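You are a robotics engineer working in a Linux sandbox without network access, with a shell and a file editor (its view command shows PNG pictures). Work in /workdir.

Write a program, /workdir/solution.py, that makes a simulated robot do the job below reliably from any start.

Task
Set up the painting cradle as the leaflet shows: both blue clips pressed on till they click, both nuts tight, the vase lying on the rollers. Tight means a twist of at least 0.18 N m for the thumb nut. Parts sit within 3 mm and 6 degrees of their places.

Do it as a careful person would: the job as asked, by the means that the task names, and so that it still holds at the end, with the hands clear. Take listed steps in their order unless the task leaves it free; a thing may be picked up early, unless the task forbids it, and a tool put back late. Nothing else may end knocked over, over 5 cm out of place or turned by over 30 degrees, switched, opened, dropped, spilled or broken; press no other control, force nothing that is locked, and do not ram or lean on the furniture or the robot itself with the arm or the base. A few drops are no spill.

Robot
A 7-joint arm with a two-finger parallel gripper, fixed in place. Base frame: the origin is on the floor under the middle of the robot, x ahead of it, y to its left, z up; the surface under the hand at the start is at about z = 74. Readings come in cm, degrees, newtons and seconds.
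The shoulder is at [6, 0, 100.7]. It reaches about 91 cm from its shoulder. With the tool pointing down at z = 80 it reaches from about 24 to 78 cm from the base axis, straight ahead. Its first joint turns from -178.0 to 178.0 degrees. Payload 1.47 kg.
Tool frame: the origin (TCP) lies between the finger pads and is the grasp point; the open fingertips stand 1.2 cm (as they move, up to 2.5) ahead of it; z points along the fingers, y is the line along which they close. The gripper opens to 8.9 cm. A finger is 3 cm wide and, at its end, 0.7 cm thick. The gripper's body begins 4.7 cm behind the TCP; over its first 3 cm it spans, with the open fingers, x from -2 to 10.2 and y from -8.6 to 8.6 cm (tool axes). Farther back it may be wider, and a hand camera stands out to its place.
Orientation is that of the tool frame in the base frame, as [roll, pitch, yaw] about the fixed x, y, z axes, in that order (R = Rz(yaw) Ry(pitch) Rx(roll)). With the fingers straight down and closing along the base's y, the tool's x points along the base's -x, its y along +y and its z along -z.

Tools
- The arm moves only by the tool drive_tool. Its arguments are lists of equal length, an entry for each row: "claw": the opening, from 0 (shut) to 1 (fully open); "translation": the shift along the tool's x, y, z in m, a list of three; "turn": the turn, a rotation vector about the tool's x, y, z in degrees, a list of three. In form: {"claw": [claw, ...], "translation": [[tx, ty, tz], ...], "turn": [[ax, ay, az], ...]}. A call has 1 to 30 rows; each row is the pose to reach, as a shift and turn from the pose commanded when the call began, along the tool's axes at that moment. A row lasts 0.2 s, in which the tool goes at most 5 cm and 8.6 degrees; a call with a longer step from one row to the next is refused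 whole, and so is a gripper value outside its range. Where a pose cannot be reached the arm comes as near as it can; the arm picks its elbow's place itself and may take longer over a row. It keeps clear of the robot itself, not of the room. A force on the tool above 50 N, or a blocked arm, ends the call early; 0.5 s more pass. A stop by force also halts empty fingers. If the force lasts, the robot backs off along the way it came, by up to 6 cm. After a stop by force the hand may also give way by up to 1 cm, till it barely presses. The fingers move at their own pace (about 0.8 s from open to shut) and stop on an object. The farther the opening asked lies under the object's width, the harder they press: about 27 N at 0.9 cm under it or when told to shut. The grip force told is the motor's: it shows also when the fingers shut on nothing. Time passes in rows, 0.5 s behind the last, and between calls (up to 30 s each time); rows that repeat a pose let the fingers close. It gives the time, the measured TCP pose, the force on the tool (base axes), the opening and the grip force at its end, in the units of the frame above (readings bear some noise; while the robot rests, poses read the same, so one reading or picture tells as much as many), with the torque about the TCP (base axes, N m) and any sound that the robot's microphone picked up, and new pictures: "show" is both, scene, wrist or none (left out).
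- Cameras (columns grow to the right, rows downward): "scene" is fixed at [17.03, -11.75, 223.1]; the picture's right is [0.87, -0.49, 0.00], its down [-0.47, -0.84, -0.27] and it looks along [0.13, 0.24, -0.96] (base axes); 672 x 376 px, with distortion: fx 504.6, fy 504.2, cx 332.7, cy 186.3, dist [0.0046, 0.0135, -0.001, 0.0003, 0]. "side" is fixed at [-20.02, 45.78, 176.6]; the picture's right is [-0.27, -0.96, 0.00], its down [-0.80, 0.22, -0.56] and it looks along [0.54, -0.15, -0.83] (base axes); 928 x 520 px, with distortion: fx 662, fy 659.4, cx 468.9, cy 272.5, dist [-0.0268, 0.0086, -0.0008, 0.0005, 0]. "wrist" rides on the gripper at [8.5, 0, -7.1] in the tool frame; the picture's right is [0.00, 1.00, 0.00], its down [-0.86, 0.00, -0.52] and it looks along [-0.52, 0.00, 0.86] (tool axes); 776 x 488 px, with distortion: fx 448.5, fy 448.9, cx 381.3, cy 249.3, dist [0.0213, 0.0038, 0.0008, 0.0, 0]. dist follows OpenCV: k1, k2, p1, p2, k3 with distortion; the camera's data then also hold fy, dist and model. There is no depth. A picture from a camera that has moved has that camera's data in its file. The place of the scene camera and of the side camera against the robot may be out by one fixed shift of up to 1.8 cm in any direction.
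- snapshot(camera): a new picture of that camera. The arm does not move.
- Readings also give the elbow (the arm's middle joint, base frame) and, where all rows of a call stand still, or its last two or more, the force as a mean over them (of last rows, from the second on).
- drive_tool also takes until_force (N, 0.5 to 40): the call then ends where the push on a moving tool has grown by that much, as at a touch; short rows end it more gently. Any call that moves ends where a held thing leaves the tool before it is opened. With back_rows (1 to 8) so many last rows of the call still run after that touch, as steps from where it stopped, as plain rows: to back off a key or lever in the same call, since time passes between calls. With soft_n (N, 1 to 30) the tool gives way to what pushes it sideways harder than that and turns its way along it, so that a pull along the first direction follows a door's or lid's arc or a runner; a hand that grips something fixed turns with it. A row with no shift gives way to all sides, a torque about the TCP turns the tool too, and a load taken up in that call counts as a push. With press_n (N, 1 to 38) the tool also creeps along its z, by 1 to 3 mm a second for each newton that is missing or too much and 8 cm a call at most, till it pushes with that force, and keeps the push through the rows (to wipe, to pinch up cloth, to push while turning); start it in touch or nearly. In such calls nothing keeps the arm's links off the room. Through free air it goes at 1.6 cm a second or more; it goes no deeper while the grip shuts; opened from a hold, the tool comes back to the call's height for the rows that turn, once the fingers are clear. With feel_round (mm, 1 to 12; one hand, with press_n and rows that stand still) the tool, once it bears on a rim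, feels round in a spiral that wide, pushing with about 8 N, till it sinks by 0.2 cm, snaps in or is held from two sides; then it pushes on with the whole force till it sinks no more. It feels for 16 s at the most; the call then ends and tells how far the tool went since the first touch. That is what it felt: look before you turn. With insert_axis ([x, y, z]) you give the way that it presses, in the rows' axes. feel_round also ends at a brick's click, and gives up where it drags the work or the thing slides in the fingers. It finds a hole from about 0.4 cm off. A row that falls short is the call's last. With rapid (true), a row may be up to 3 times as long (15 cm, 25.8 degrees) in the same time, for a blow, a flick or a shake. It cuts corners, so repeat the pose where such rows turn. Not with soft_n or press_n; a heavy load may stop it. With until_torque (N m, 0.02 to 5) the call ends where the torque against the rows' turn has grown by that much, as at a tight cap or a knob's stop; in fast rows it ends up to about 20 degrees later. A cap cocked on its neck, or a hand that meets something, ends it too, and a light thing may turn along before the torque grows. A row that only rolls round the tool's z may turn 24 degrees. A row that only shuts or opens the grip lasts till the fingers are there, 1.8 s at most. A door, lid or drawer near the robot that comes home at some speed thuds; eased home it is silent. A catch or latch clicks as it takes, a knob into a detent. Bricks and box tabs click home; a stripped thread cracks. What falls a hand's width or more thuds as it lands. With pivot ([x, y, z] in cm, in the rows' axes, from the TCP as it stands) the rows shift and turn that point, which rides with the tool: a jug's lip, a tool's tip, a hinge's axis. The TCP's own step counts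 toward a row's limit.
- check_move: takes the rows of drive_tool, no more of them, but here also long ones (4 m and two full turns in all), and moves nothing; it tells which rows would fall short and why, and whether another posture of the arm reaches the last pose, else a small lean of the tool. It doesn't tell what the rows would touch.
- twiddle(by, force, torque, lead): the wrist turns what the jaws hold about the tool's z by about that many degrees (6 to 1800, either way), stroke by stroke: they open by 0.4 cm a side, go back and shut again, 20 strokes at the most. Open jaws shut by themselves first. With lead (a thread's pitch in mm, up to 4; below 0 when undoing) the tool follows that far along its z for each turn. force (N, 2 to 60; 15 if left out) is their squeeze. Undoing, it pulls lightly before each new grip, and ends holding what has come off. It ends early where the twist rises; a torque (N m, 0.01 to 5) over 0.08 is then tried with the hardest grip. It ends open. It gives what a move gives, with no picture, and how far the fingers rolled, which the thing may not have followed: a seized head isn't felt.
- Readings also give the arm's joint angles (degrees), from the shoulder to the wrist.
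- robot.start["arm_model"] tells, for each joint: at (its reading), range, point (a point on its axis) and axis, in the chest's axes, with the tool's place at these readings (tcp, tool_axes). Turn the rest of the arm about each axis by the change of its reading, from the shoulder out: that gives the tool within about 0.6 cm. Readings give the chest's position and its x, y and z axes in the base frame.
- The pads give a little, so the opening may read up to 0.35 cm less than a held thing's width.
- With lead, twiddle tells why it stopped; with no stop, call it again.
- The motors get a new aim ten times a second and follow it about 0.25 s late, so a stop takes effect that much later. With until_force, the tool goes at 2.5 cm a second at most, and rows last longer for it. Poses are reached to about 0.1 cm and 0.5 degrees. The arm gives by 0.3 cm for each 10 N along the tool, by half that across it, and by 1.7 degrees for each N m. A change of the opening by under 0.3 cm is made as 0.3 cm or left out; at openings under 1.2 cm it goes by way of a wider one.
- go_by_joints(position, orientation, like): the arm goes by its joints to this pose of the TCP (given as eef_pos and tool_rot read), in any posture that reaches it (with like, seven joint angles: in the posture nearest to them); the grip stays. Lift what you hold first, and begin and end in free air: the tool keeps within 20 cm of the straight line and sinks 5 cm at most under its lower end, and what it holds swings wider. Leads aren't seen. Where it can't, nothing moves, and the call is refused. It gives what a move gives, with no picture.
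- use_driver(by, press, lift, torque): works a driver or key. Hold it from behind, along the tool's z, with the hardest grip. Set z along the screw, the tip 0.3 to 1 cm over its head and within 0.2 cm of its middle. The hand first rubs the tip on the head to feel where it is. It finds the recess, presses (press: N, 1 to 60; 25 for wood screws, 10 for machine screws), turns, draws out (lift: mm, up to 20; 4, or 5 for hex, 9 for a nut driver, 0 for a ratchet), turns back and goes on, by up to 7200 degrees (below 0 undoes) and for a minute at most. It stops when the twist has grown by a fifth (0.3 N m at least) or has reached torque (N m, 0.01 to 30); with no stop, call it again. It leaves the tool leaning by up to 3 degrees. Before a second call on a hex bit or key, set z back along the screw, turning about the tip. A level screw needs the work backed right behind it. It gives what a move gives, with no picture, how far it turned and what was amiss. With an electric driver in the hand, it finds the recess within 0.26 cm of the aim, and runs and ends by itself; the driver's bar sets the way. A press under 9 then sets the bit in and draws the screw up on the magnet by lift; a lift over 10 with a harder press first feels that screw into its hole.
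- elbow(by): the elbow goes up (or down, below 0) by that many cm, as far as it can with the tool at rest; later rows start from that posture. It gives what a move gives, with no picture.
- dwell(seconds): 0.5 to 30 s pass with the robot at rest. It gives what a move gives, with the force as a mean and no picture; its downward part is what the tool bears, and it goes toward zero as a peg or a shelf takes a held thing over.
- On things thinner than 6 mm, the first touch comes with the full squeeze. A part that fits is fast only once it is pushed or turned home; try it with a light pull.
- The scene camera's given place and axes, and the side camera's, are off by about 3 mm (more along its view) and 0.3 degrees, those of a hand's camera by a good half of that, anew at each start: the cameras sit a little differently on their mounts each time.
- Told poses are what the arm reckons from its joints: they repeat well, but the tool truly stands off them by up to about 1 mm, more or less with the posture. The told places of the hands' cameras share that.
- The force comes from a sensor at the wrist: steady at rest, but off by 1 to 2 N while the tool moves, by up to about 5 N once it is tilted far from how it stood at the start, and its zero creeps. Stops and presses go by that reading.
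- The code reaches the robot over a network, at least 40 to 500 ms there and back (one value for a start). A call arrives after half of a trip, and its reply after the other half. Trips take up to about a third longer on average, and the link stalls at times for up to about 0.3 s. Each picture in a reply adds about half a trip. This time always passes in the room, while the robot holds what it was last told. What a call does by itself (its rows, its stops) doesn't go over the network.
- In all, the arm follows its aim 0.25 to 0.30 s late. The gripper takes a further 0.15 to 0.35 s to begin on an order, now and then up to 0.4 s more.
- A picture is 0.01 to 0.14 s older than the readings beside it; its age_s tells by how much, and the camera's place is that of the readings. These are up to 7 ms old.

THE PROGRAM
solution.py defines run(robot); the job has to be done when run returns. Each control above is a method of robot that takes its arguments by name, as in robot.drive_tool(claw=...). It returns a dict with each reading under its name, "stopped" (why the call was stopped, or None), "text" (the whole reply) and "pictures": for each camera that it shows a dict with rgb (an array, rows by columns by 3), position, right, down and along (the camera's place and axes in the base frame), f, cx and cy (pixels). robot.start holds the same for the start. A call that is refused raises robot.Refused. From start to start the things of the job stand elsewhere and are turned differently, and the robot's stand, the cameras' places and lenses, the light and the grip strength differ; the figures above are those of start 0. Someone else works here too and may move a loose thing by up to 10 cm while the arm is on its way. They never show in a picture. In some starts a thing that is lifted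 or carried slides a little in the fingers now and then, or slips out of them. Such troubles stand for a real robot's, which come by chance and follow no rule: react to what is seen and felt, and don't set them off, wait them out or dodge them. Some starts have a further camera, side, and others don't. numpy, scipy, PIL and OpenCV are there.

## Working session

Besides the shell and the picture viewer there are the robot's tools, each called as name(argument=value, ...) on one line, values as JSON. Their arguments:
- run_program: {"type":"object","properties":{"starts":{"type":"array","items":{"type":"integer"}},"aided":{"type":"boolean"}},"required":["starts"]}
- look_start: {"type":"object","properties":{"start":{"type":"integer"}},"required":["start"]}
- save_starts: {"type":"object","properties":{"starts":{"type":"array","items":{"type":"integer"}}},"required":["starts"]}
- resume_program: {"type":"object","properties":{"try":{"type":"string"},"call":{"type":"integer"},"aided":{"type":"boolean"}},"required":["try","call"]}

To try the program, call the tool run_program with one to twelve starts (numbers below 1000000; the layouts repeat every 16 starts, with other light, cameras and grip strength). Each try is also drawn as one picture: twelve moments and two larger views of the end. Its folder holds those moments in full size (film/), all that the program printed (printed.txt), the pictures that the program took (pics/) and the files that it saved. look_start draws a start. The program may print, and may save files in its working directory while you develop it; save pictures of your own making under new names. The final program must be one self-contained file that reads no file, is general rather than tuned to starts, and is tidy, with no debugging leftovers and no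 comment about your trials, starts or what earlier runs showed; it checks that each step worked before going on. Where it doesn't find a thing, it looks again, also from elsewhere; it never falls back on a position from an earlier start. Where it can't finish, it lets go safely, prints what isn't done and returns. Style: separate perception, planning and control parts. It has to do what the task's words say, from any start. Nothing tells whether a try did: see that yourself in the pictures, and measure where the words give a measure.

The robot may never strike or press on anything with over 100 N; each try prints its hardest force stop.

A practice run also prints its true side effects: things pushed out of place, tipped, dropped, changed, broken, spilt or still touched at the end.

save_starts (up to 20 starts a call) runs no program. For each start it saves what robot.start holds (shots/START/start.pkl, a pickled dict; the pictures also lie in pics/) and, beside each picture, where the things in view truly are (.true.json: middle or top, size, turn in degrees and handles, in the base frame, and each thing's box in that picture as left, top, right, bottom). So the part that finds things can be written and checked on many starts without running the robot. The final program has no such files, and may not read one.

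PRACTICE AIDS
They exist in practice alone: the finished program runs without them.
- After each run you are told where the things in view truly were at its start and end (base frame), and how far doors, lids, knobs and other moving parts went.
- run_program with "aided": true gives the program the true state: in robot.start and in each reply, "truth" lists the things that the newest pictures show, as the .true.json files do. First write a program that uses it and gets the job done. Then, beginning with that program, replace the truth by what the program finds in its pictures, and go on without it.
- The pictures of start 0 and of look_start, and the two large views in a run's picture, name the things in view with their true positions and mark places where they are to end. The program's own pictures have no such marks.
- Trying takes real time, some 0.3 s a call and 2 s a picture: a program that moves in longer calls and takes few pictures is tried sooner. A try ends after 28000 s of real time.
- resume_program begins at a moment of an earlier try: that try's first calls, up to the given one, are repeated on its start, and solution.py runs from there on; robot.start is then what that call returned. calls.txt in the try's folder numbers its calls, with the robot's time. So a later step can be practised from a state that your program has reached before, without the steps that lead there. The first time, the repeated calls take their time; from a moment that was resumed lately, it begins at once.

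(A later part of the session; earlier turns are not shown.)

View /workdir/runs/018_start0/film.png

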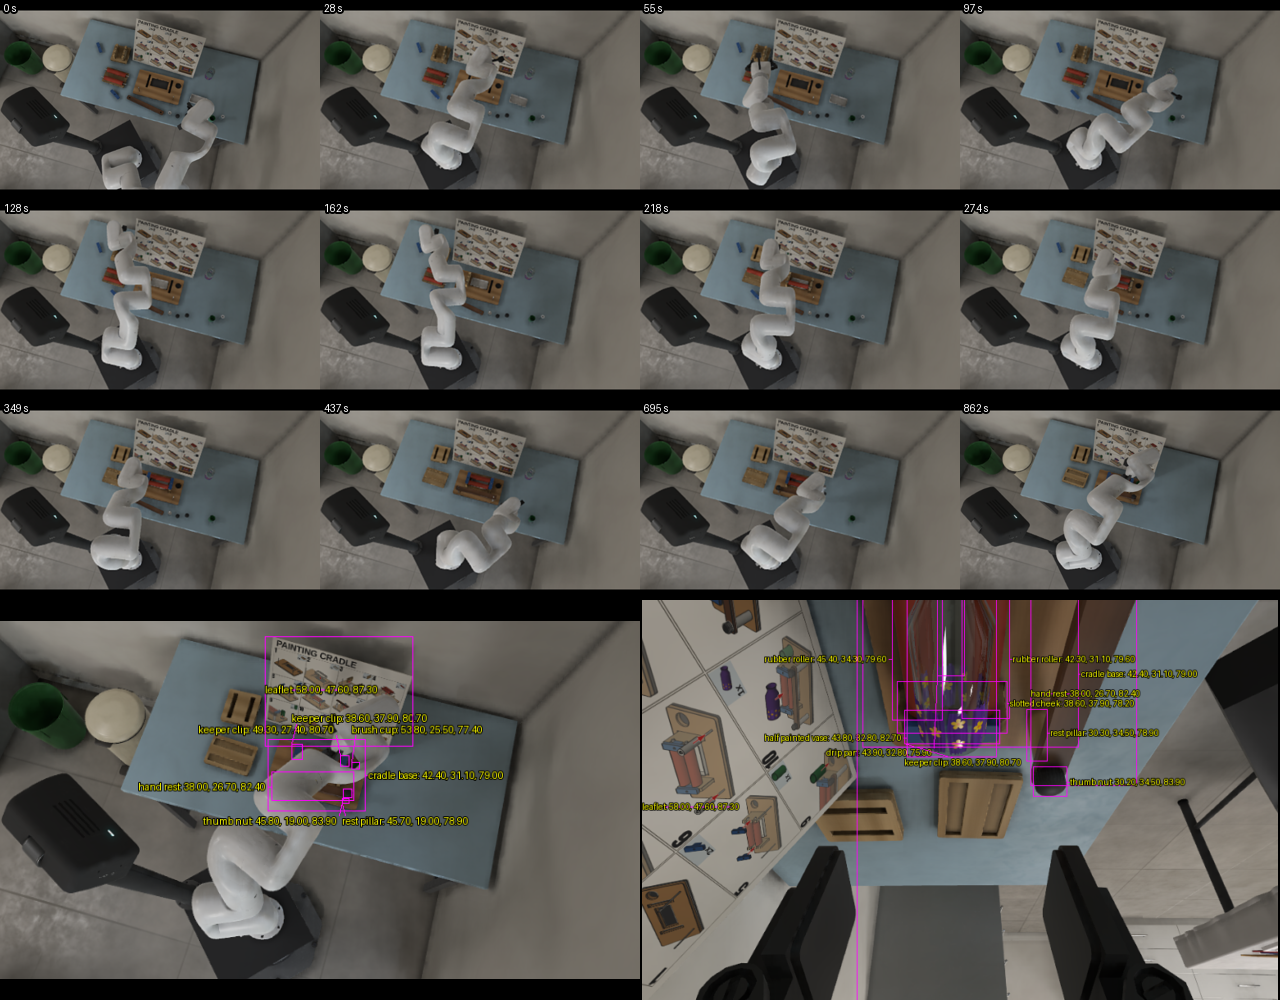

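```bash
cd /workdir && ls && wc -l src/*.py dev_log.py && cat build.sh && cat src/00* 2>/dev/null; cat src/10_geometry.py
```

```text
build.sh
dev_log.py
dev_survey.py
dev_x.py
pics
runs
shots
solution.py
src
start0
tmp
  229 src/10_geometry.py
  284 src/20_models.py
  225 src/30_view.py
  178 src/40_scene.py
  324 src/50_planning.py
  105 src/60_control.py
  266 src/70_job.py
   82 dev_log.py
 1693 total
#!/bin/bash
# usage: build.sh [dev files...]
cd /workdir; cat src/*.py > tmp/sol.py; cat tmp/sol.py "$@" > solution.py
"""Sets up the painting cradle in the order of its leaflet.

Units are centimetres, degrees and newtons; a pose is a 4 x 4 matrix.
Sections: geometry, models, perception, planning, control, the job.
"""
import itertools
from dataclasses import dataclass, field, replace
from functools import cached_property, lru_cache

import cv2
import numpy as np
from numpy.linalg import inv, norm
from scipy.spatial import ConvexHull
from scipy.spatial.transform import Rotation


class Trouble(Exception):
    """A step did not go as planned; it may be tried again."""


# ======================================================================
# Geometry
# ======================================================================

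UP = np.array([0.0, 0.0, 1.0])


def frame(x=0.0, y=0.0, z=0.0, yaw=0.0, pitch=0.0, roll=0.0):
    angles = np.radians([yaw, pitch, roll])
    (cy, cp, cr), (sy, sp, sr) = np.cos(angles), np.sin(angles)
    return np.array([[cy * cp, cy * sp * sr - sy * cr, cy * sp * cr + sy * sr, x],
                     [sy * cp, sy * sp * sr + cy * cr, sy * sp * cr - cy * sr, y],
                     [-sp, cp * sr, cp * cr, z],
                     [0, 0, 0, 1]])


def nudge(change):
    """The pose for a shift and a rotation vector, six numbers in all."""
    pose = np.eye(4)
    pose[:3, :3] = cv2.Rodrigues(np.radians(np.asarray(change[3:], float)))[0]
    pose[:3, 3] = change[:3]
    return pose


def difference(start, end):
    """Shift and rotation vector from one pose to another, in the first one's axes."""
    step = inv(start) @ end
    return np.r_[step[:3, 3], Rotation.from_matrix(step[:3, :3]).as_rotvec(degrees=True)]


def shifted(pose, x=0.0, y=0.0, z=0.0):
    """The pose moved along the room's axes."""
    moved = pose.copy()
    moved[..., :3, 3] += x, y, z
    return moved


def spun(pose, angle, centre):
    """The pose turned about the vertical through a point."""
    return frame(*centre, angle) @ shifted(pose, *-np.asarray(centre))


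def apply(pose, points):
    """Points carried by a pose, or by each of many poses."""
    shift = pose[:3, 3] if pose.ndim == 2 else pose[..., None, :3, 3]
    return np.asarray(points, float) @ np.swapaxes(pose[..., :3, :3], -1, -2) + shift


def unit(vectors):
    return vectors / (norm(vectors, axis=-1, keepdims=True) + 1e-12)


def dot(a, b):
    return np.sum(a * b, axis=-1)


def heading(vector):
    return np.degrees(np.arctan2(vector[1], vector[0]))


def wrap(angle):
    return (angle + 180.0) % 360.0 - 180.0


def gap(a, b):
    """Level distance between two poses."""
    return norm(a[:2, 3] - b[:2, 3])


def straight(start, end, step=3.5, turn=7.0):
    """Poses on the line from start (left out) to end."""
    change = difference(start, end)
    count = int(np.ceil(max(norm(change[:3]) / step, norm(change[3:]) / turn, 1e-6)))
    return [start @ nudge(change * k / count) for k in range(1, count + 1)]


def circle(radius, z, x=0.0, y=0.0, count=32):
    angle = np.arange(count) * 2 * np.pi / count
    return np.c_[x + radius * np.cos(angle), y + radius * np.sin(angle), np.full(count, z)]


def oblong(half_x, half_y, z, radius=0.0, x=0.0, y=0.0):
    """Counterclockwise outline of a rectangle with round corners."""
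    points = []
    for quarter, (sx, sy) in enumerate([(1, 1), (-1, 1), (-1, -1), (1, -1)]):
        for angle in np.radians(90 * quarter + np.linspace(0, 90, 5 if radius else 1)):
            points.append([x + sx * (half_x - radius) + radius * np.cos(angle),
                           y + sy * (half_y - radius) + radius * np.sin(angle), z])
    return np.array(points)


def box(xs, ys, zs):
    return np.array(list(itertools.product(xs, ys, zs)), float)


def drum(profile, x=0.0, y=0.0):
    """Corner points of a convex body of revolution, from (radius, height) pairs."""
    return np.vstack([circle(radius, z, x, y, 12) for radius, z in profile])


class Solids:
    """A set of convex bodies, each given by its bounding planes."""

    def __init__(self, bodies=()):
        self.bodies = list(bodies)
        self.planes = np.vstack(self.bodies) if self.bodies else np.zeros((0, 4))
        self.first = np.cumsum([0] + [len(body) for body in self.bodies[:-1]])

    @classmethod
    def around(cls, point_sets):
        """The hulls of sets of points. Planes that touch a tall one aslant make its distances truer."""
        slants = unit(box((-1, 0, 1), (-1, 0, 1), (1,)))
        bodies = []
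        for points in point_sets:
            planes = ConvexHull(points).equations
            if np.ptp(points[:, 2]) > 1.4:
                planes = np.r_[planes, np.c_[slants, -(points @ slants.T).max(axis=0)]]
            bodies.append(np.unique(planes.round(6), axis=0))
        return cls(bodies)

    def at(self, pose):
        back = inv(pose)
        return Solids(body @ back for body in self.bodies)

    def grown(self, margin):
        return Solids(body - [0, 0, 0, margin] for body in self.bodies)

    def __add__(self, other):
        return Solids(self.bodies + other.bodies)

    def near(self, point, radius):
        return Solids(body for body in self.bodies if (body @ np.r_[point, 1]).max() < radius)

    def _heights(self, points):
        return points @ self.planes[:, :3].T + self.planes[:, 3]

    def distance(self, points):
        """A lower bound of each point's distance to the bodies; negative inside."""
        if not self.bodies:
            return np.full(points.shape[:-1], np.inf)
        flat = np.c_[points.reshape(-1, 3), np.ones(points.size // 3)].T.astype(np.float32)
        least = np.min([(body.astype(np.float32) @ flat).max(axis=0) for body in self.bodies], axis=0)
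        return least.reshape(points.shape[:-1])

    def hide(self, eye, points):
        """Whether a body stands between the eye and each point."""
        if not self.bodies or not len(points):
            return np.zeros(len(points), bool)
        near = self._heights(eye)
        slope = self._heights(points) - near
        slope[np.abs(slope) < 1e-9] = 1e-9
        cut = -near / slope
        enter = np.maximum.reduceat(np.where(slope < 0, cut, 0.0), self.first, axis=1)
        leave = np.minimum.reduceat(np.where(slope > 0, cut, 1.0), self.first, axis=1)
        return (np.maximum(enter, 0.0) < np.minimum(leave, 1.0)).any(axis=1)


NOTHING = Solids()
OUTLINE, CREASE, BORDER = 0, 1, 2


@dataclass
class Edges:
    """Directed edges with the normals of the faces on their left and right.

    An OUTLINE edge shows only against the background, a CREASE also between its two
    faces, and a BORDER has the part's colour on its left face alone.
    """
    start: np.ndarray
    end: np.ndarray
    left: np.ndarray
    right: np.ndarray
    style: np.ndarray

    def at(self, pose):
        turn = pose[:3, :3].T
        return Edges(apply(pose, self.start), apply(pose, self.end),
                     self.left @ turn, self.right @ turn, self.style)

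    def __add__(self, other):
        return Edges(*(np.concatenate(pair) for pair in zip(vars(self).values(), vars(other).values())))


def loft(rings, styles=None, ribs=OUTLINE, hollow=False):
    """Edges of a body, or a hollow in a level top, through counterclockwise rings, lowest first."""
    rings = np.array(rings)[:, ::-1] if hollow else np.array(rings)
    ahead = np.roll(rings, -1, axis=1)
    along = ahead - rings
    sides = unit(np.cross(along[:-1] + along[1:], rings[1:] + ahead[1:] - rings[:-1] - ahead[:-1]))
    top = np.tile(UP, (1, rings.shape[1], 1))
    faces = np.concatenate([top if hollow else -top, sides, top])
    level = Edges(*(a.reshape(-1, 3) for a in (rings, ahead, faces[1:], faces[:-1])),
                  np.repeat(styles or [OUTLINE] * len(rings), rings.shape[1]))
    rising = Edges(*(a.reshape(-1, 3) for a in (rings[:-1], rings[1:], np.roll(sides, 1, axis=1), sides)),
                   np.full(sides.shape[0] * sides.shape[1], ribs))
    return level + rising


def lathe(profile, styles=None, x=0.0, y=0.0, hollow=False):
    return loft([circle(radius, z, x, y) for radius, z in profile], styles, hollow=hollow)


def patch(outline, hole=False, style=BORDER):
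    """The border of a flat, level area of the part's colour, or of a hole in it."""
    outline = outline[::-1] if hole else outline
    normals = np.tile(UP, (len(outline), 1))
    return Edges(outline, np.roll(outline, -1, axis=0), normals, normals, np.full(len(outline), style))
```

```bash
cd /workdir && cat src/20_models.py
```

```text
# ======================================================================
# Models: the parts, their places on the cradle, the hand
# ======================================================================

@dataclass
class Hold:
    """A place where the jaws may take a part."""
    point: tuple
    width: float
    cost: float = 0.0
    across: int = 1     # the part's axis that the jaws close along


def holds_along(z, width, aside):
    """The middle of a long part and, as a second choice, a place towards either end."""
    return [Hold((x, 0, z), width, 0.6 * (x != 0)) for x in (0, -aside, aside)]


@dataclass(eq=False)
class Kind:
    """A kind of part. Its origin is under its middle, x runs along a long part."""
    name: str
    colour: str
    edges: Edges
    bodies: list
    holds: list = ()
    axis: int = None            # the axis that it is round about
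    patch: np.ndarray = None    # the corners of what shows of its colour, if not all its edges

    def __post_init__(self):
        self.patch = self.edges.start if self.patch is None else self.patch
        self.solids = Solids.around(self.bodies)
        self.corners = np.vstack(self.bodies)
        self.middle = (self.corners.min(axis=0) + self.corners.max(axis=0)) / 2
        self.skin = np.vstack([skin_points(body) for body in self.bodies])


def skin_points(body, spacing=1.2):
    """Evenly spread points on the edges of a convex body."""
    pairs = {tuple(sorted(pair)) for face in ConvexHull(body).simplices
             for pair in itertools.combinations(face, 2)}
    points = np.vstack([np.linspace(body[i], body[j], int(norm(body[i] - body[j]) / spacing) + 2)
                        for i, j in sorted(pairs)])
    return points[np.unique(np.round(points / spacing), axis=0, return_index=True)[1]]


BASE_TOP, POCKET_FLOOR, STUD_TOP = 2.0, 1.0, 10.1
CRADLE_Y, CHEEK_X, NOTCH_X, CHEEK_TOP, AXLE_Z = 2.2, 7.5, 2.2, 5.9, 4.6
STUD_X, STUD_Y, CUP_X, CUP_Y = 11.0, -6.2, 12.1, 4.0
CLIP_SKIRT, ROLLER_RADIUS, VASE_RADIUS, SLOT_FLOOR = 1.1, 1.4, 2.5, 0.8
LYING = frame(pitch=90)


def model_base():
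    edges = loft([oblong(14.97, 8.47, z, 0.8) for z in (POCKET_FLOOR, BASE_TOP)])
    throat, styles = BASE_TOP - 0.2, [BORDER, OUTLINE, OUTLINE]
    for x, half_x, half_y in ((-CHEEK_X, 0.65, 4.58), (CHEEK_X, 0.65, 4.58), (0, 5.6, 2.85)):
        edges += loft([oblong(half_x + e, half_y + e, z, 0, x, CRADLE_Y)
                       for e, z in ((0, POCKET_FLOOR), (0, throat), (0.2, BASE_TOP))], styles, hollow=True)
    edges += lathe([(1.87, POCKET_FLOOR), (1.87, throat), (2.07, BASE_TOP)], styles, CUP_X, CUP_Y, True)
    strips = [((-15, 15), (-8.5, -2.4)), ((-15, 15), (6.8, 8.5)), ((-15, -8.2), (-3, 7)),
              ((-6.8, -5.6), (-3, 7)), ((5.6, 6.8), (-3, 7)), ((8.2, 10.2), (-3, 7))]
    bodies = [box(xs, ys, (0, throat)) for xs, ys in strips]
    bodies += [drum([(0.3, BASE_TOP), (0.3, STUD_TOP)], x, STUD_Y) for x in (-STUD_X, STUD_X)]
    return Kind("cradle base", "board", edges, bodies)


def model_pan():
    edges = loft([oblong(5.43, 2.7, z, 0.57) for z in (0, 1.8)]) + patch(oblong(5.2, 2.47, 1.8, 0.35), style=CREASE)
    return Kind("drip pan", "white", edges, [box((-5.45, 5.45), (-2.7, 2.7), (0, 1.8))],
                holds_along(1.45, 5.4, 3.2))


def model_cheek():
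    top, low, bevel = CHEEK_TOP, AXLE_Z - 0.4, 0.3
    lands = [(NOTCH_X + 0.45, 4.5), (-NOTCH_X + 0.45, NOTCH_X - 0.45), (-4.5, -NOTCH_X - 0.45)]
    profile, bodies = [(-4.5, 0), (4.5, 0)], [box((-4.5, 4.5), (-0.6, 0.6), (0, low))]
    for index, (left, right) in enumerate(lands):
        land = [(right, low), (right, top - bevel), (right - bevel, top),
                (left + bevel, top), (left, top - bevel), (left, low)]
        profile += land[index == 0:len(land) - (index == 2)]
        bodies.append(np.array([(x, y, z) for x, z in land for y in (-0.6, 0.6)]))
    edges = loft([[(x, z, y) for x, z in profile] for y in (-0.6, 0.6)], [CREASE] * 2, CREASE)
    bodies.append(drum([(0.28, top), (0.2, 6.4)]))
    return Kind("slotted cheek", "beech", edges.at(frame(roll=90)), bodies, holds_along(4.2, 1.2, 3.0))


def model_roller():
    rubber = [(ROLLER_RADIUS, -6.37), (ROLLER_RADIUS, 6.37)]
    bodies = [apply(LYING, drum(profile)) for profile in (rubber, [(0.4, -8.6), (0.4, 8.6)])]
    edges = lathe(rubber, [CREASE] * 2).at(LYING)
    return Kind("rubber roller", "red", edges, bodies, holds_along(0, 2 * ROLLER_RADIUS, 3.0), 0)


def model_clip():
    edges = loft([oblong(3.8, 0.97, z, 0.3) for z in (CLIP_SKIRT, 1.8)]) + patch(circle(0.31, 1.8), hole=True)
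    bodies = [box((-3.8, 3.8), (-1, 1), (CLIP_SKIRT, 1.8))]
    for y in (-0.8, 0.8):
        edges += loft([oblong(1.4, 0.17, z, 0, 0, y) for z in (0, CLIP_SKIRT)])
        bodies.append(box((-1.4, 1.4), (y - 0.17, y + 0.17), (0, CLIP_SKIRT)))
    return Kind("keeper clip", "blue", edges, bodies, [Hold((0, 0, 1.45), 2.0), Hold((0, 0, 1.45), 7.6, 1.0, 0)])


def model_pillar():
    edges = patch(circle(1.1, 5.8)) + patch(circle(0.34, 5.8), hole=True)
    return Kind("rest pillar", "steel", edges, [drum([(1.1, 0), (1.1, 5.8)])], [Hold((0, 0, 4.3), 2.2)], 2)


def model_rest():
    edges = loft([oblong(12.8 - bevel, 1.4 - bevel, z, 0.8 - bevel)
                  for bevel, z in ((0.03, 0.1), (0.03, 1.0), (0.2, 1.2))])
    for x in (-STUD_X, STUD_X):
        edges += patch(circle(0.43, 1.2, x), hole=True)
    holds = [Hold((x, 0, 0.7), 2.8) for x in (-4.5, 4.5)]       # from where the camera sees a hole
    return Kind("hand rest", "walnut", edges, [box((-12.8, 12.8), (-1.4, 1.4), (0, 1.2))], holds)


def model_nut():
    profile = [(1.27, 0), (1.27, 1.36), (0.65, 1.8)]
    return Kind("thumb nut", "black", lathe(profile), [drum(profile)], [Hold((0, 0, 0.9), 2.54)], 2)


def model_cup():
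    profile = [(1.8, 0), (1.8, 4.8)]
    edges = lathe(profile) + lathe([(1.62, 0.5), (1.62, 4.8)], hollow=True)
    return Kind("brush cup", "green", edges, [drum(profile)], [Hold((0, 0, 3.5), 3.6)], 2, circle(1.64, 4.8))


def model_vase():
    """Of clear glass; only the painted band round its foot shows well."""
    paint = lathe([(VASE_RADIUS, 0.55), (VASE_RADIUS, 4.0)])
    bodies = [drum([(VASE_RADIUS, 0), (VASE_RADIUS, 8.4), (1.45, 10.6)]), drum([(1.45, 10.6), (2.0, 12.1)])]
    return Kind("vase", "purple", paint, bodies, [Hold((0, 0, 5.8), 2 * VASE_RADIUS)], 2, circle(1.3, 2.2))


def model_leaflet():
    """Origin under the middle of the front edge; the sheet leans back along y."""
    sheet = loft([oblong(21, 14.85, z, 0, 0, 14.85) for z in (-0.2, 0)]).at(frame(z=0.1, roll=63))
    wedge = [(x, y, z) for x in (-21, 21) for y, z in ((0, 0), (13.5, 26.6), (14.2, 26.3), (19.3, 0))]
    return Kind("leaflet", "paper", sheet, [np.array(wedge, float)], patch=oblong(21, 1.5, 0, 0, 0, 1.5))


def model_tray(name, colour, half_x, half_y, height):
    edges = loft([oblong(half_x, half_y, z, 0.7) for z in (0, height)])
    return Kind(name, colour, edges, [box((-half_x, half_x), (-half_y, half_y), (0, height))])


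BASE, PAN, CHEEK, ROLLER, CLIP = model_base(), model_pan(), model_cheek(), model_roller(), model_clip()
PILLAR, REST, NUT, CUP, VASE = model_pillar(), model_rest(), model_nut(), model_cup(), model_vase()
LEAFLET = model_leaflet()
BOARD = Solids.around([box((-15, 15), (-8.5, 8.5), (0, BASE_TOP))])     # the base without its pockets
ROLLER_TRAY = model_tray("roller holder", "beech red", 7.6, 5.2, 1.4)
CHEEK_TRAY = model_tray("cheek holder", "beech", 5.77, 5.57, 2.0)


@dataclass(eq=False)
class Part:
    kind: Kind
    pose: np.ndarray
    score: float = 1.0

    @cached_property
    def solids(self):
        return self.kind.solids.at(self.pose)

    @property
    def middle(self):
        return apply(self.pose, self.kind.middle)

    @property
    def bottom(self):
        return apply(self.pose, self.kind.corners)[:, 2].min()


@dataclass(eq=False)
class Step:
    """One part's place on the base, as the leaflet shows it."""
    kind: Kind
    place: np.ndarray
    travel: float               # from where the part meets its guides to its place
    most_lean: float = 50.0     # of the tool that brings it


def leaflet_steps():
    axle = POCKET_FLOOR + AXLE_Z
    clip = POCKET_FLOOR + CHEEK_TOP - CLIP_SKIRT
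    rest = BASE_TOP + 5.8
    vase = axle + np.sqrt((ROLLER_RADIUS + VASE_RADIUS) ** 2 - NOTCH_X ** 2)
    sides = (-1, 1)
    return ([Step(PAN, frame(0, CRADLE_Y, POCKET_FLOOR), 1.0)]
            + [Step(CHEEK, frame(s * CHEEK_X, CRADLE_Y, POCKET_FLOOR, 90), 1.0) for s in sides]
            + [Step(ROLLER, frame(0, CRADLE_Y + s * NOTCH_X, axle), 1.5) for s in sides]
            + [Step(CLIP, frame(s * CHEEK_X, CRADLE_Y, clip, 90), 1.1, 31.0) for s in sides]
            + [Step(PILLAR, frame(s * STUD_X, STUD_Y, BASE_TOP), STUD_TOP - BASE_TOP) for s in sides]
            + [Step(REST, frame(0, STUD_Y, rest), STUD_TOP - rest)]
            + [Step(NUT, frame(s * STUD_X, STUD_Y, rest + 1.2), 1.0, 2.0) for s in sides]
            + [Step(CUP, frame(CUP_X, CUP_Y, POCKET_FLOOR), 1.0)]
            + [Step(VASE, frame(-6.05, CRADLE_Y, vase) @ LYING, 1.2)])


@dataclass
class Table:
    """The top: its middle with y pointing away from the robot, and its half length and depth."""
    pose: np.ndarray
    half: np.ndarray

    @property
    def z(self):
        return self.pose[2, 3]

    def holds(self, points, margin=0.0):
        return np.all(np.abs(apply(inv(self.pose), points)[..., :2]) < self.half - margin, axis=-1)

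    @property
    def solids(self):
        """The top and the walls that may stand along its ends and its back."""
        x, y = self.half + 0.5
        planes = [(0, 0, 1, 0), (1, 0, 0, x), (-1, 0, 0, x), (0, -1, 0, y)]
        return Solids(np.array([plane], float) for plane in planes).at(self.pose)


@dataclass
class World:
    """What stands where, as last seen."""
    table: Table
    base: Part = None
    things: list = field(default_factory=list)      # loose parts, holders, the leaflet
    done: list = field(default_factory=list)        # the steps whose parts are on the base

    def fitted(self, step):
        return Part(step.kind, self.base.pose @ step.place)

    def parts(self, without=()):
        found = [thing for thing in self.things + [self.base] if thing and thing not in without]
        return found + [self.fitted(step) for step in self.done if step not in without]

    def changed(self, gone=(), new=()):
        return replace(self, things=[thing for thing in self.things if thing not in gone] + list(new))

    def of(self, kind):
        return [thing for thing in self.things if thing.kind is kind]

    def solids(self, without=()):
        return sum((part.solids for part in self.parts(without)), Solids())

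    def obstacles(self):
        return self.solids() + BOARD.at(self.base.pose) + self.table.solids + PEDESTAL


SHOULDER = np.array([6.0, 0.0, 100.7])
UPPER_ARM, FOREARM, FOREARM_KINK, WRIST_BACK, WRIST_ASIDE = 29.77, 35.12, np.radians(12.75), 24.68, 7.6
PEDESTAL = Solids.around([drum([(9.0, 60), (9.0, 108)], *SHOULDER[:2])])
HAND_DOWN = frame(roll=180)
FULL_OPENING = 8.88


def fingertip(opening):
    """How far the fingertips stand ahead of the TCP; they swing on links 5.5 cm long."""
    return np.sqrt(5.5 ** 2 - (3.55 - (FULL_OPENING - opening) / 2) ** 2) - 3.0


def hand_balls(opening):
    """Balls (x, y, z, radius) that fill the hand, in the tool's frame."""
    tip, inner = fingertip(opening), opening / 2
    knuckle = np.array([0, 5.8 + 0.24 * opening, tip - 6.8 - 0.17 * opening, 1.0])
    half = [(x, inner + 0.35, tip - back, 0.35) for x in (-1.15, 0, 1.15) for back in np.arange(0.35, 4.3, 0.75)]
    half += [(0, inner + 0.6, tip - back, 0.6) for back in (1.6, 2.6, 3.6)]
    half += list(np.linspace([0, inner + 0.9, tip - 4.8, 1.0], knuckle, 4))
    half += [(0, 3.3, -6.9, 2.2), (0, 1.1, -6.9, 2.2), (0, 2.4, -10.0, 3.0), (0, 1.5, -14.0, 4.0)]
    rest = [(9.4, 0, -8.6, 2.3), (6.8, 0, -10.8, 1.1), (4.6, 0, -12.2, 1.1), (-4.0, 0, -10.5, 2.8),
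            (0, 0, -18.0, 5.5), (0, 0, -24.0, 5.5)]
    return np.vstack([half, np.array(half) * [1, -1, 1, 1], rest])


@lru_cache(maxsize=None)
def finger_solids(opening):
    """What the fingers hide from the hand's camera, in the tool's frame."""
    tip, inner = fingertip(opening), opening / 2
    return Solids.around(box(xs, side * (inner + np.array(ys)), tip - np.array(zs)) for side in (-1, 1)
                         for xs, ys, zs in (((-1.6, 1.6), (0, 0.75), (0, 4.4)),
                                            ((-1.0, 1.0), (0, 1.3), (0.7, 4.4)),
                                            ((-1.6, 1.6), (-0.1, 2.2), (4.0, 8.0))))
```

```bash
cd /workdir && cat src/30_view.py src/40_scene.py
```

```text
# ======================================================================
# Perception: pictures and model fits
# ======================================================================

# Per colour: its palest and its fullest tint, as log(R/G) and log(B/G) after white balance,
# the tolerance about them, and its range of brightness against the table's.
COLOURS = {
    "table": ((-0.13, 0.06), (-0.16, 0.10), 0.06, (0.35, 1.9)),
    "board": ((0.18, -0.24), (0.36, -0.56), 0.10, (0.15, 2.0)),
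    "beech": ((0.14, -0.24), (0.27, -0.50), 0.09, (0.15, 2.0)),
    "walnut": ((0.18, -0.13), (0.45, -0.36), 0.09, (0.10, 0.9)),
    "red": ((0.55, -0.12), (1.30, -0.35), 0.22, (0.15, 2.0)),
    "blue": ((-0.30, 0.30), (-0.75, 0.65), 0.15, (0.15, 2.0)),
    "green": ((-0.35, -0.22), (-1.50, -0.90), 0.22, (0.00, 1.5)),
    "purple": ((0.10, 0.45), (0.50, 1.00), 0.22, (0.15, 1.5)),
    "black": ((-0.05, 0.03), (0.03, -0.04), 0.14, (0.00, 0.5)),
    "white": ((-0.03, 0.02), (0.06, -0.06), 0.06, (0.35, 3.0)),
    "steel": ((-0.02, 0.01), (0.05, -0.06), 0.07, (0.55, 3.0)),
    "paper": ((-0.02, 0.01), (0.05, -0.07), 0.07, (0.65, 3.0)),
}
TABLE_TINT = np.array([-0.143, 0.08])


def tints(rgb):
    logs = np.log(rgb + 3)
    return logs[..., [0, 2]] - logs[..., 1:2]


@dataclass
class Light:
    """The camera's colour cast and how bright it shows the table."""
    cast: np.ndarray = field(default_factory=lambda: np.zeros(2))
    level: float = 110.0


class View:
    """A picture with its camera's pose and lens."""

    def __init__(self, picture, light, mount_error=np.zeros(6), blind=Solids()):
        self.rgb = cv2.GaussianBlur(picture["rgb"].astype(np.float32), (0, 0), 0.8)
        self.size = np.array(self.rgb.shape[1::-1])
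        self.focus = np.array([picture["f"], picture.get("fy", picture["f"])], float)
        self.centre = np.array([picture["cx"], picture["cy"]], float)
        self.lens = np.array(picture.get("dist", np.zeros(5)), float)
        self.told = np.eye(4)
        axes = np.array([picture["right"], picture["down"], picture["along"]], float).T
        self.told[:3, :3] = Rotation.from_matrix(axes).as_matrix()
        self.told[:3, 3] = picture["position"]
        self.pose = self.told @ nudge(mount_error)
        self.light, self.blind, self.maps = light, blind, {}

    def likeness(self, colour):
        """How well each pixel fits a colour, or one of several, from 0 to 1."""
        if " " in colour:
            return np.max([self.likeness(name) for name in colour.split()], axis=0)
        if colour not in self.maps:
            pale, full, tolerance, (dark, bright) = COLOURS[colour]
            smooth = cv2.GaussianBlur(self.rgb, (0, 0), 0.7)
            tint = (tints(smooth) - self.light.cast) * np.clip((250 - smooth.max(axis=2, keepdims=True)) / 15, 0, 1)
            tint, line = tint - pale, np.subtract(full, pale)
            off = norm(tint - np.clip(tint @ line / (line @ line), 0, 1)[..., None] * line, axis=2)
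            level = smooth.mean(axis=2) / self.light.level
            lit = np.clip(0.5 + np.minimum(level - dark, bright - level) / 0.15, 0, 1)
            self.maps[colour] = (np.clip(1.5 - off / tolerance, 0, 1) * lit).astype(np.float32)
        return self.maps[colour]

    @property
    def eye(self):
        return self.pose[:3, 3]

    def pixels(self, points):
        """Pixels of points that are given in the camera's frame."""
        x, y = np.moveaxis(points[..., :2] / np.maximum(points[..., 2:], 0.5), -1, 0)
        k1, k2, p1, p2, k3 = self.lens
        r2 = np.minimum(x * x + y * y, 2.0)
        gain = 1 + r2 * (k1 + r2 * (k2 + r2 * k3))
        bent = [x * gain + 2 * p1 * x * y + p2 * (r2 + 2 * x * x), y * gain + p1 * (r2 + 2 * y * y) + 2 * p2 * x * y]
        return np.stack(bent, axis=-1) * self.focus + self.centre

    def project(self, points):
        return self.pixels(apply(inv(self.pose), points))

    def rays(self, pixels):
        matrix = np.array([[self.focus[0], 0, self.centre[0]], [0, self.focus[1], self.centre[1]], [0, 0, 1]])
        flat = cv2.undistortPoints(np.asarray(pixels, float).reshape(-1, 1, 2), matrix, self.lens)[:, 0]
        return np.c_[flat, np.ones(len(flat))] @ self.pose[:3, :3].T

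    def on_level(self, pixels, z):
        """Where the rays through these pixels meet a height."""
        rays = self.rays(pixels)
        return self.eye + rays * ((z - self.eye[2]) / np.minimum(rays[:, 2], -1e-3))[:, None]

    def frames(self, pixels, margin=4):
        return np.all((pixels >= margin) & (pixels < self.size - margin), axis=-1)

    def sees(self, points, blockers=Solids(), margin=4):
        return self.frames(self.project(points), margin) & ~(self.blind + blockers).hide(self.eye, points)

    def open_area(self, blockers):
        """A picture that is 0 where the fingers or the blockers show, else 1."""
        if blockers not in self.maps:
            grid = np.stack(np.meshgrid(*(np.arange(3, size, 6) for size in self.size)), axis=-1)
            hidden = (self.blind + blockers).hide(self.eye, self.eye + 200 * self.rays(grid))
            area = cv2.erode((~hidden).reshape(grid.shape[:2]).astype(np.float32), np.ones((3, 3)))
            self.maps[blockers] = cv2.resize(area, tuple(self.size.tolist()))
        return self.maps[blockers]


def sample(image, pixels):
    """Interpolated values of an image at a two-dimensional array of pixels."""
    return cv2.remap(image, pixels.astype(np.float32), None, cv2.INTER_LINEAR, borderMode=cv2.BORDER_REPLICATE)


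def visible_edges(kind, pose, view, blockers, spacing):
    """Points on the edges that the view shows, in the part's frame.

    Returns the points, their directions with the part on the left, and which of them
    should have another colour on the right.
    """
    edges, eye = kind.edges, apply(inv(pose), view.eye)
    along = unit(edges.end - edges.start)
    left, right = dot(edges.left, eye - edges.start) > 0, dot(edges.right, eye - edges.start) > 0
    rim = (left != right) & (dot(np.cross(edges.left, edges.right), along) > 0)
    shown = np.flatnonzero(rim | (left & right & (edges.style != OUTLINE)))
    ends = [np.clip(view.project(apply(pose, p[shown])), -400, 1200) for p in (edges.start, edges.end)]
    marks = np.r_[0, np.cumsum(norm(ends[1] - ends[0], axis=1))]
    spots = np.arange(spacing / 2, marks[-1], spacing)
    which = np.searchsorted(marks, spots) - 1
    share = ((spots - marks[which]) / np.diff(marks)[which])[:, None]
    which = shown[which]
    points = edges.start[which] * (1 - share) + edges.end[which] * share
    keep = view.sees(apply(pose, points), blockers)
    if len(kind.bodies) > 1:
        keep &= ~kind.solids.grown(-0.07).hide(eye, points)
    directions = along[which] * np.where(left[which], 1, -1)[:, None]
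    return points[keep], directions[keep], (rim | (edges.style == BORDER))[which][keep]


def outward_normals(view, to_camera, points, directions):
    """Pixels of edge points, and the unit vectors across the edges, away from the part."""
    pixels = view.pixels(apply(to_camera, points))
    tangent = unit(view.pixels(apply(to_camera, points + 0.01 * directions)) - pixels)
    return pixels, tangent[..., ::-1] * [-1, 1]


@dataclass
class Matches:
    """Model points and the picture's edges that they belong to."""
    view: View
    points: np.ndarray
    pixels: np.ndarray
    normals: np.ndarray
    weights: np.ndarray

    def misses(self, to_camera):
        return dot(self.view.pixels(apply(to_camera, self.points)) - self.pixels, self.normals)


def match_edges(kind, pose, view, blockers, reach, spacing=4.0):
    """Looks across each visible model edge, up to reach pixels, for the part's edge."""
    points, directions, outer = visible_edges(kind, pose, view, blockers, spacing)
    if not len(points):
        return Matches(view, points, np.zeros((0, 2)), np.zeros((0, 2)), np.zeros(0))
    pixels, normals = outward_normals(view, inv(view.pose) @ pose, points, directions)
    offsets = np.arange(-reach - 3, reach + 3.01, 0.5)
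    line = pixels[:, None] + offsets[:, None] * normals[:, None]
    aside = 1.5 * normals[:, None, ::-1] * [-1, 1]
    colours = sum(sample(view.rgb, line + k * aside) for k in (-1, 0, 1)) / 3
    likeness = sample(view.likeness(kind.colour), line)
    slope = norm(colours[:, 4:] - colours[:, :-4], axis=2)
    before, here, after = slope[:, 3:-5], slope[:, 4:-4], slope[:, 5:-3]
    inside, outside, offsets = likeness[:, :-12], likeness[:, 12:], offsets[6:-6]
    strength = here / (here + 5 + 0.05 * colours[:, 6:-6].mean(axis=2))
    merit = strength * (here >= np.maximum(before, after))
    merit *= np.where(outer[:, None], inside * (1 - 0.6 * outside), 0.6 * np.maximum(inside, outside))
    merit *= view.frames(line[:, 6:-6], 2)
    best = np.arange(len(points)), np.argmax(merit * np.exp(-0.5 * (offsets / reach) ** 2), axis=1)
    bend = np.minimum(before[best] - 2 * here[best] + after[best], -1e-6)
    found = offsets[best[1]] + np.clip(0.25 * (before[best] - after[best]) / bend, -0.25, 0.25)
    return Matches(view, points, pixels + found[:, None] * normals, normals, merit[best])


def robust_solve(misses, weights, start, spread, tolerance):
    """Least squares that discounts outliers and keeps each unknown near zero by its spread."""
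    x, spread = np.array(start, float), np.asarray(spread, float)
    now = misses(x)
    slopes = np.stack([(misses(x + 1e-3 * e) - now) / 1e-3 for e in np.eye(len(x))], axis=1) * spread
    step = np.zeros(len(x))
    for scale in (3, 2, 1.4, 1, 1):
        trust = weights / (1 + ((now + slopes @ step) / (scale * tolerance)) ** 2) ** 2 / tolerance ** 2
        normal = slopes.T @ (slopes * trust[:, None]) + np.eye(len(x))
        step = -np.linalg.solve(normal, slopes.T @ (trust * now) + x / spread)
    return x + step * spread, np.sqrt(np.diag(inv(normal))) * spread


ON_LEVEL = (3.0, 3.0, 1e-4, 1e-4, 1e-4, 20.0)


@dataclass
class Fit:
    pose: np.ndarray
    score: float        # the share of the visible edges that the picture bears out
    count: int          # how many edge points were in view
    doubt: np.ndarray   # standard deviations of the six unknowns


def fit_pose(kind, pose, views, blockers=Solids(), spread=ON_LEVEL, reaches=(12, 8, 5, 3, 2), axes=None):
    """Fits a part's edges to pictures. It may shift and turn by spread along the given axes."""
    if axes is None:
        axes = frame(*apply(pose, kind.middle))
    local, x = inv(axes) @ pose, np.zeros(6)
    for reach in reaches:
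        found = [match_edges(kind, axes @ nudge(x) @ local, view, blockers, reach) for view in views]
        weights = np.concatenate([m.weights for m in found])
        if len(weights) < 6:
            return Fit(pose, 0.0, len(weights), np.array(spread))

        def misses(change):
            return np.concatenate([m.misses(inv(m.view.pose) @ axes @ nudge(change) @ local) for m in found])

        x, doubt = robust_solve(misses, weights, x, spread, max(0.8, reach / 3))
    score = np.mean(np.minimum(weights / 0.25, 1) * (np.abs(misses(x)) < 1.5))
    return Fit(axes @ nudge(x) @ local, score, len(weights), doubt)


# ======================================================================
# Perception: finding things
# ======================================================================

TABLE_HEIGHT = 74.0
CELL = 0.3
LEAST_SCORE = 0.35


def measure_light(picture):
    """White balance and exposure from a picture that shows a good share of the blue table."""
    rgb = cv2.GaussianBlur(picture["rgb"].astype(np.float32), (0, 0), 3)[::4, ::4].reshape(-1, 3)
    rgb = rgb[rgb.mean(axis=1) > 40]
    tint = tints(rgb)
    blueness = tint[:, 1] - tint[:, 0]
    table = np.abs(blueness - np.percentile(blueness, 88)) < 0.06
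    return Light(np.median(tint[table], axis=0) - TABLE_TINT, float(np.median(rgb[table].mean(axis=1))))


def find_table(views, z):
    """The rectangle round what the views show of the table's top."""
    points = []
    for view in views:
        mask = cv2.morphologyEx((view.likeness("table") > 0.7).astype(np.uint8), cv2.MORPH_OPEN, np.ones((9, 9)))
        points.append(view.on_level(4 * np.argwhere(mask[::4, ::4])[:, ::-1], z)[:, :2])
    cells = np.vstack(points) - SHOULDER[:2] + 150
    cells = cells[((cells >= 0) & (cells < 300)).all(axis=1)].astype(int)
    plan = np.zeros((300, 300), np.uint8)
    plan[cells[:, 1], cells[:, 0]] = 1
    count, labels = cv2.connectedComponents(cv2.dilate(plan, np.ones((5, 5))))
    if count < 2:
        raise Trouble("the table is not in view")
    cells = np.argwhere(plan * (labels == np.bincount(labels[plan > 0]).argmax()))[:, ::-1]
    middle, size, angle = cv2.minAreaRect(cells.astype(np.float32))
    middle = np.array(middle) + 0.5 - 150
    yaw = angle + 90 * (size[1] > size[0])
    if np.sin(np.radians(heading(middle) - yaw)) < 0:
        yaw += 180
    return Table(frame(*(middle + SHOULDER[:2]), z, yaw), np.sort(size)[::-1] / 2)


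def colour_map(colour, height, views, table, blockers, bulge=0.0):
    """A plan of the table: how well the views agree on a colour at this height above each cell.

    With a bulge, the colour is looked for that far in front of the cell.
    """
    xs, ys = (np.arange(-half - 3, half + 3, CELL) for half in table.half)
    cells = apply(table.pose, np.stack([*np.meshgrid(xs, ys), np.full((len(ys), len(xs)), height)], axis=-1))
    total, weight = np.zeros((2, len(ys), len(xs)), np.float32)
    for view in views:
        pixels = view.project(cells + bulge * unit((view.eye - cells) * [1, 1, 0]))
        trust = sample(view.open_area(blockers), pixels) * view.frames(pixels) / norm(cells - view.eye, axis=2) ** 3
        total += trust * sample(view.likeness(colour), pixels)
        weight += trust
    return cells, total / (weight + 1e-12)


def stencil(outline, yaw):
    """A filter that answers with 1 to a patch of this outline on bare ground."""
    size = 2 * int(norm(outline[:, :2], axis=1).max() / CELL) + 13
    corners = apply(frame(yaw=yaw), outline)[:, :2] / CELL + size // 2
    inside = np.zeros((size, size), np.uint8)
    cv2.fillConvexPoly(inside, cv2.convexHull(np.round(corners * 16).astype(np.int32)), 1, shift=4)
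    inside = cv2.erode(inside, cv2.getStructuringElement(cv2.MORPH_CROSS, (3, 3)))
    ring = cv2.dilate(inside, np.ones((9, 9))) - cv2.dilate(inside, np.ones((3, 3)))
    return (inside / inside.sum() - ring / ring.sum()).astype(np.float32)


def candidates(kind, stance, views, world):
    """Likely poses of a part that rests in this stance, by its colour and outline, the best first."""
    table, outline = world.table, apply(stance, kind.patch)
    screen = world.of(LEAFLET)[0].solids if world.of(LEAFLET) else NOTHING
    cells, plan = colour_map(kind.colour, outline[:, 2].mean(), views, table, screen, VASE_RADIUS * (kind is VASE))
    upright_round = kind.axis == 2 and stance[2, 2] ** 2 > 0.9
    yaws = [0] if upright_round else range(-24, 25, 3) if kind is LEAFLET else range(-90, 90, 6)
    answers = np.array([cv2.filter2D(plan.astype(np.float32), -1, stencil(outline, yaw),
                                     borderType=cv2.BORDER_CONSTANT) for yaw in yaws])
    apart = 0.9 * np.ptp(outline[:, :2], axis=0).min() + 0.6
    merit = answers.max(axis=0) * table.holds(cells, 8.0 if kind is LEAFLET else 0.5)
    while merit.max() > 0.1:
        cell = np.unravel_index(merit.argmax(), merit.shape)
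        yaw = heading(table.pose[:3, 0]) + yaws[answers[:, cell[0], cell[1]].argmax()]
        yield Part(kind, frame(*cells[cell][:2], table.z, yaw) @ stance, merit[cell])
        merit[norm(cells - cells[cell], axis=2) < apart] = 0


def best_views(part, views, blockers, most=4):
    """The views that show a part best."""
    points = apply(part.pose, part.kind.edges.start[::3])
    merits = np.array([view.sees(points, blockers).mean() ** 2 / norm(view.eye - part.middle) for view in views])
    if part.kind is VASE:       # its paint shows only from the side
        merits *= [1 - dot(unit(view.eye - part.middle), part.pose[:3, 2]) ** 8 for view in views]
    return [views[i] for i in np.argsort(-merits)[:most] if merits[i] > 0]


def refit(part, views, blockers, slack=1.0, spread=ON_LEVEL, axes=None):
    """A part's pose as the views show it, when it is within slack of where it was taken to be."""
    views = best_views(part, views, blockers)
    if not views:
        return Part(part.kind, part.pose, 0.0)
    widest = np.clip(slack * views[0].focus[0] / norm(views[0].eye - part.middle), 5, 30)
    reaches = np.round(np.geomspace(widest, 2, 6))
    fit = fit_pose(part.kind, part.pose, views, blockers, spread, reaches, axes)
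    return Part(part.kind, fit.pose, fit.score)


def overlaps(part, others):
    """Whether the part's middle lies over the ground that another one stands on."""
    for other in others:
        corners = apply(other.pose, other.kind.corners)[:, :2].astype(np.float32)
        if cv2.pointPolygonTest(cv2.convexHull(corners), part.middle[:2].tolist(), True) > -0.6:
            return True
    return False


def guesses(kind, count, views, world):
    """Poses that are worth a fit when looking for parts of a kind."""
    if kind is CHEEK:
        return [Part(CHEEK, tray.pose @ frame(yaw=yaw) @ frame(0, y, SLOT_FLOOR))
                for tray in world.of(CHEEK_TRAY) for yaw in (0, 90) for y in (-3, 3)]
    others = [part for part in world.parts() if (kind, part.kind) != (ROLLER, ROLLER_TRAY)]
    stance = frame(z=ROLLER_RADIUS * (kind is ROLLER))
    free = (part for part in candidates(kind, stance, views, world) if not overlaps(part, others))
    found = list(itertools.islice(free, count + 3))
    if kind is BASE:
        return [Part(BASE, part.pose @ frame(yaw=yaw), part.score) for part in found[:2] for yaw in (0, 180)]
    return [Part(kind, shifted(part.pose, z=SLOT_FLOOR * overlaps(part, world.of(ROLLER_TRAY))), part.score)
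            for part in found]


def find(kind, count, views, world):
    """Up to count parts of a kind that the views show and the world does not hold yet."""
    blockers = world.solids(without=world.of(ROLLER_TRAY) + world.of(CHEEK_TRAY))
    fits = []
    for guess in guesses(kind, count, views, world):
        part = refit(guess, views, blockers, 2.0 if kind is LEAFLET else 1.0)
        fits.append((part.score * guess.score ** 0.3, part))
    found = []
    for _, part in sorted(fits, key=lambda fit: -fit[0]):
        if part.score > LEAST_SCORE and not overlaps(part, found + world.of(kind)):
            found.append(part)
    return found[:count]


def take_stock(world, views, wanted):
    """Drops the loose things that the views contradict and adds the missing ones that they show.

    Returns the kinds that are still missing.
    """
    for thing in [thing for thing in world.things if thing.kind is not LEAFLET]:
        blockers = world.solids(without=[thing] + world.of(ROLLER_TRAY))
        points = apply(thing.pose, thing.kind.edges.start)
        if any(view.sees(points, blockers).mean() > 0.6 for view in views) and thing.kind is not VASE:
            if refit(thing, views, blockers, 0.4).score < 0.7 * thing.score:
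                world.things.remove(thing)
    for kind, count in wanted:
        if count > len(world.of(kind)):
            world.things += find(kind, count - len(world.of(kind)), views, world)
    return [kind for kind, count in wanted if count > len(world.of(kind))]


def calibrate(base, views, blockers):
    """The camera's error on its mount and the base's pose, from views taken all round the base."""
    x = np.zeros(12)
    spread = [0.2] * 3 + [0.25] * 3 + [1, 1, 0.5, 1e-4, 1e-4, 2]
    for reach in (8, 5, 3, 2, 2):
        for view in views:
            view.pose = view.told @ nudge(x[:6])
        found = [match_edges(BASE, base.pose @ nudge(x[6:]), view, blockers, reach) for view in views]

        def misses(y):
            return np.concatenate([m.misses(inv(m.view.told @ nudge(y[:6])) @ base.pose @ nudge(y[6:])) for m in found])

        weights = np.concatenate([m.weights for m in found]) * 0.1
        x, _ = robust_solve(misses, weights, x, spread, max(0.8, reach / 3))
    return x[:6], Part(BASE, base.pose @ nudge(x[6:]))
```

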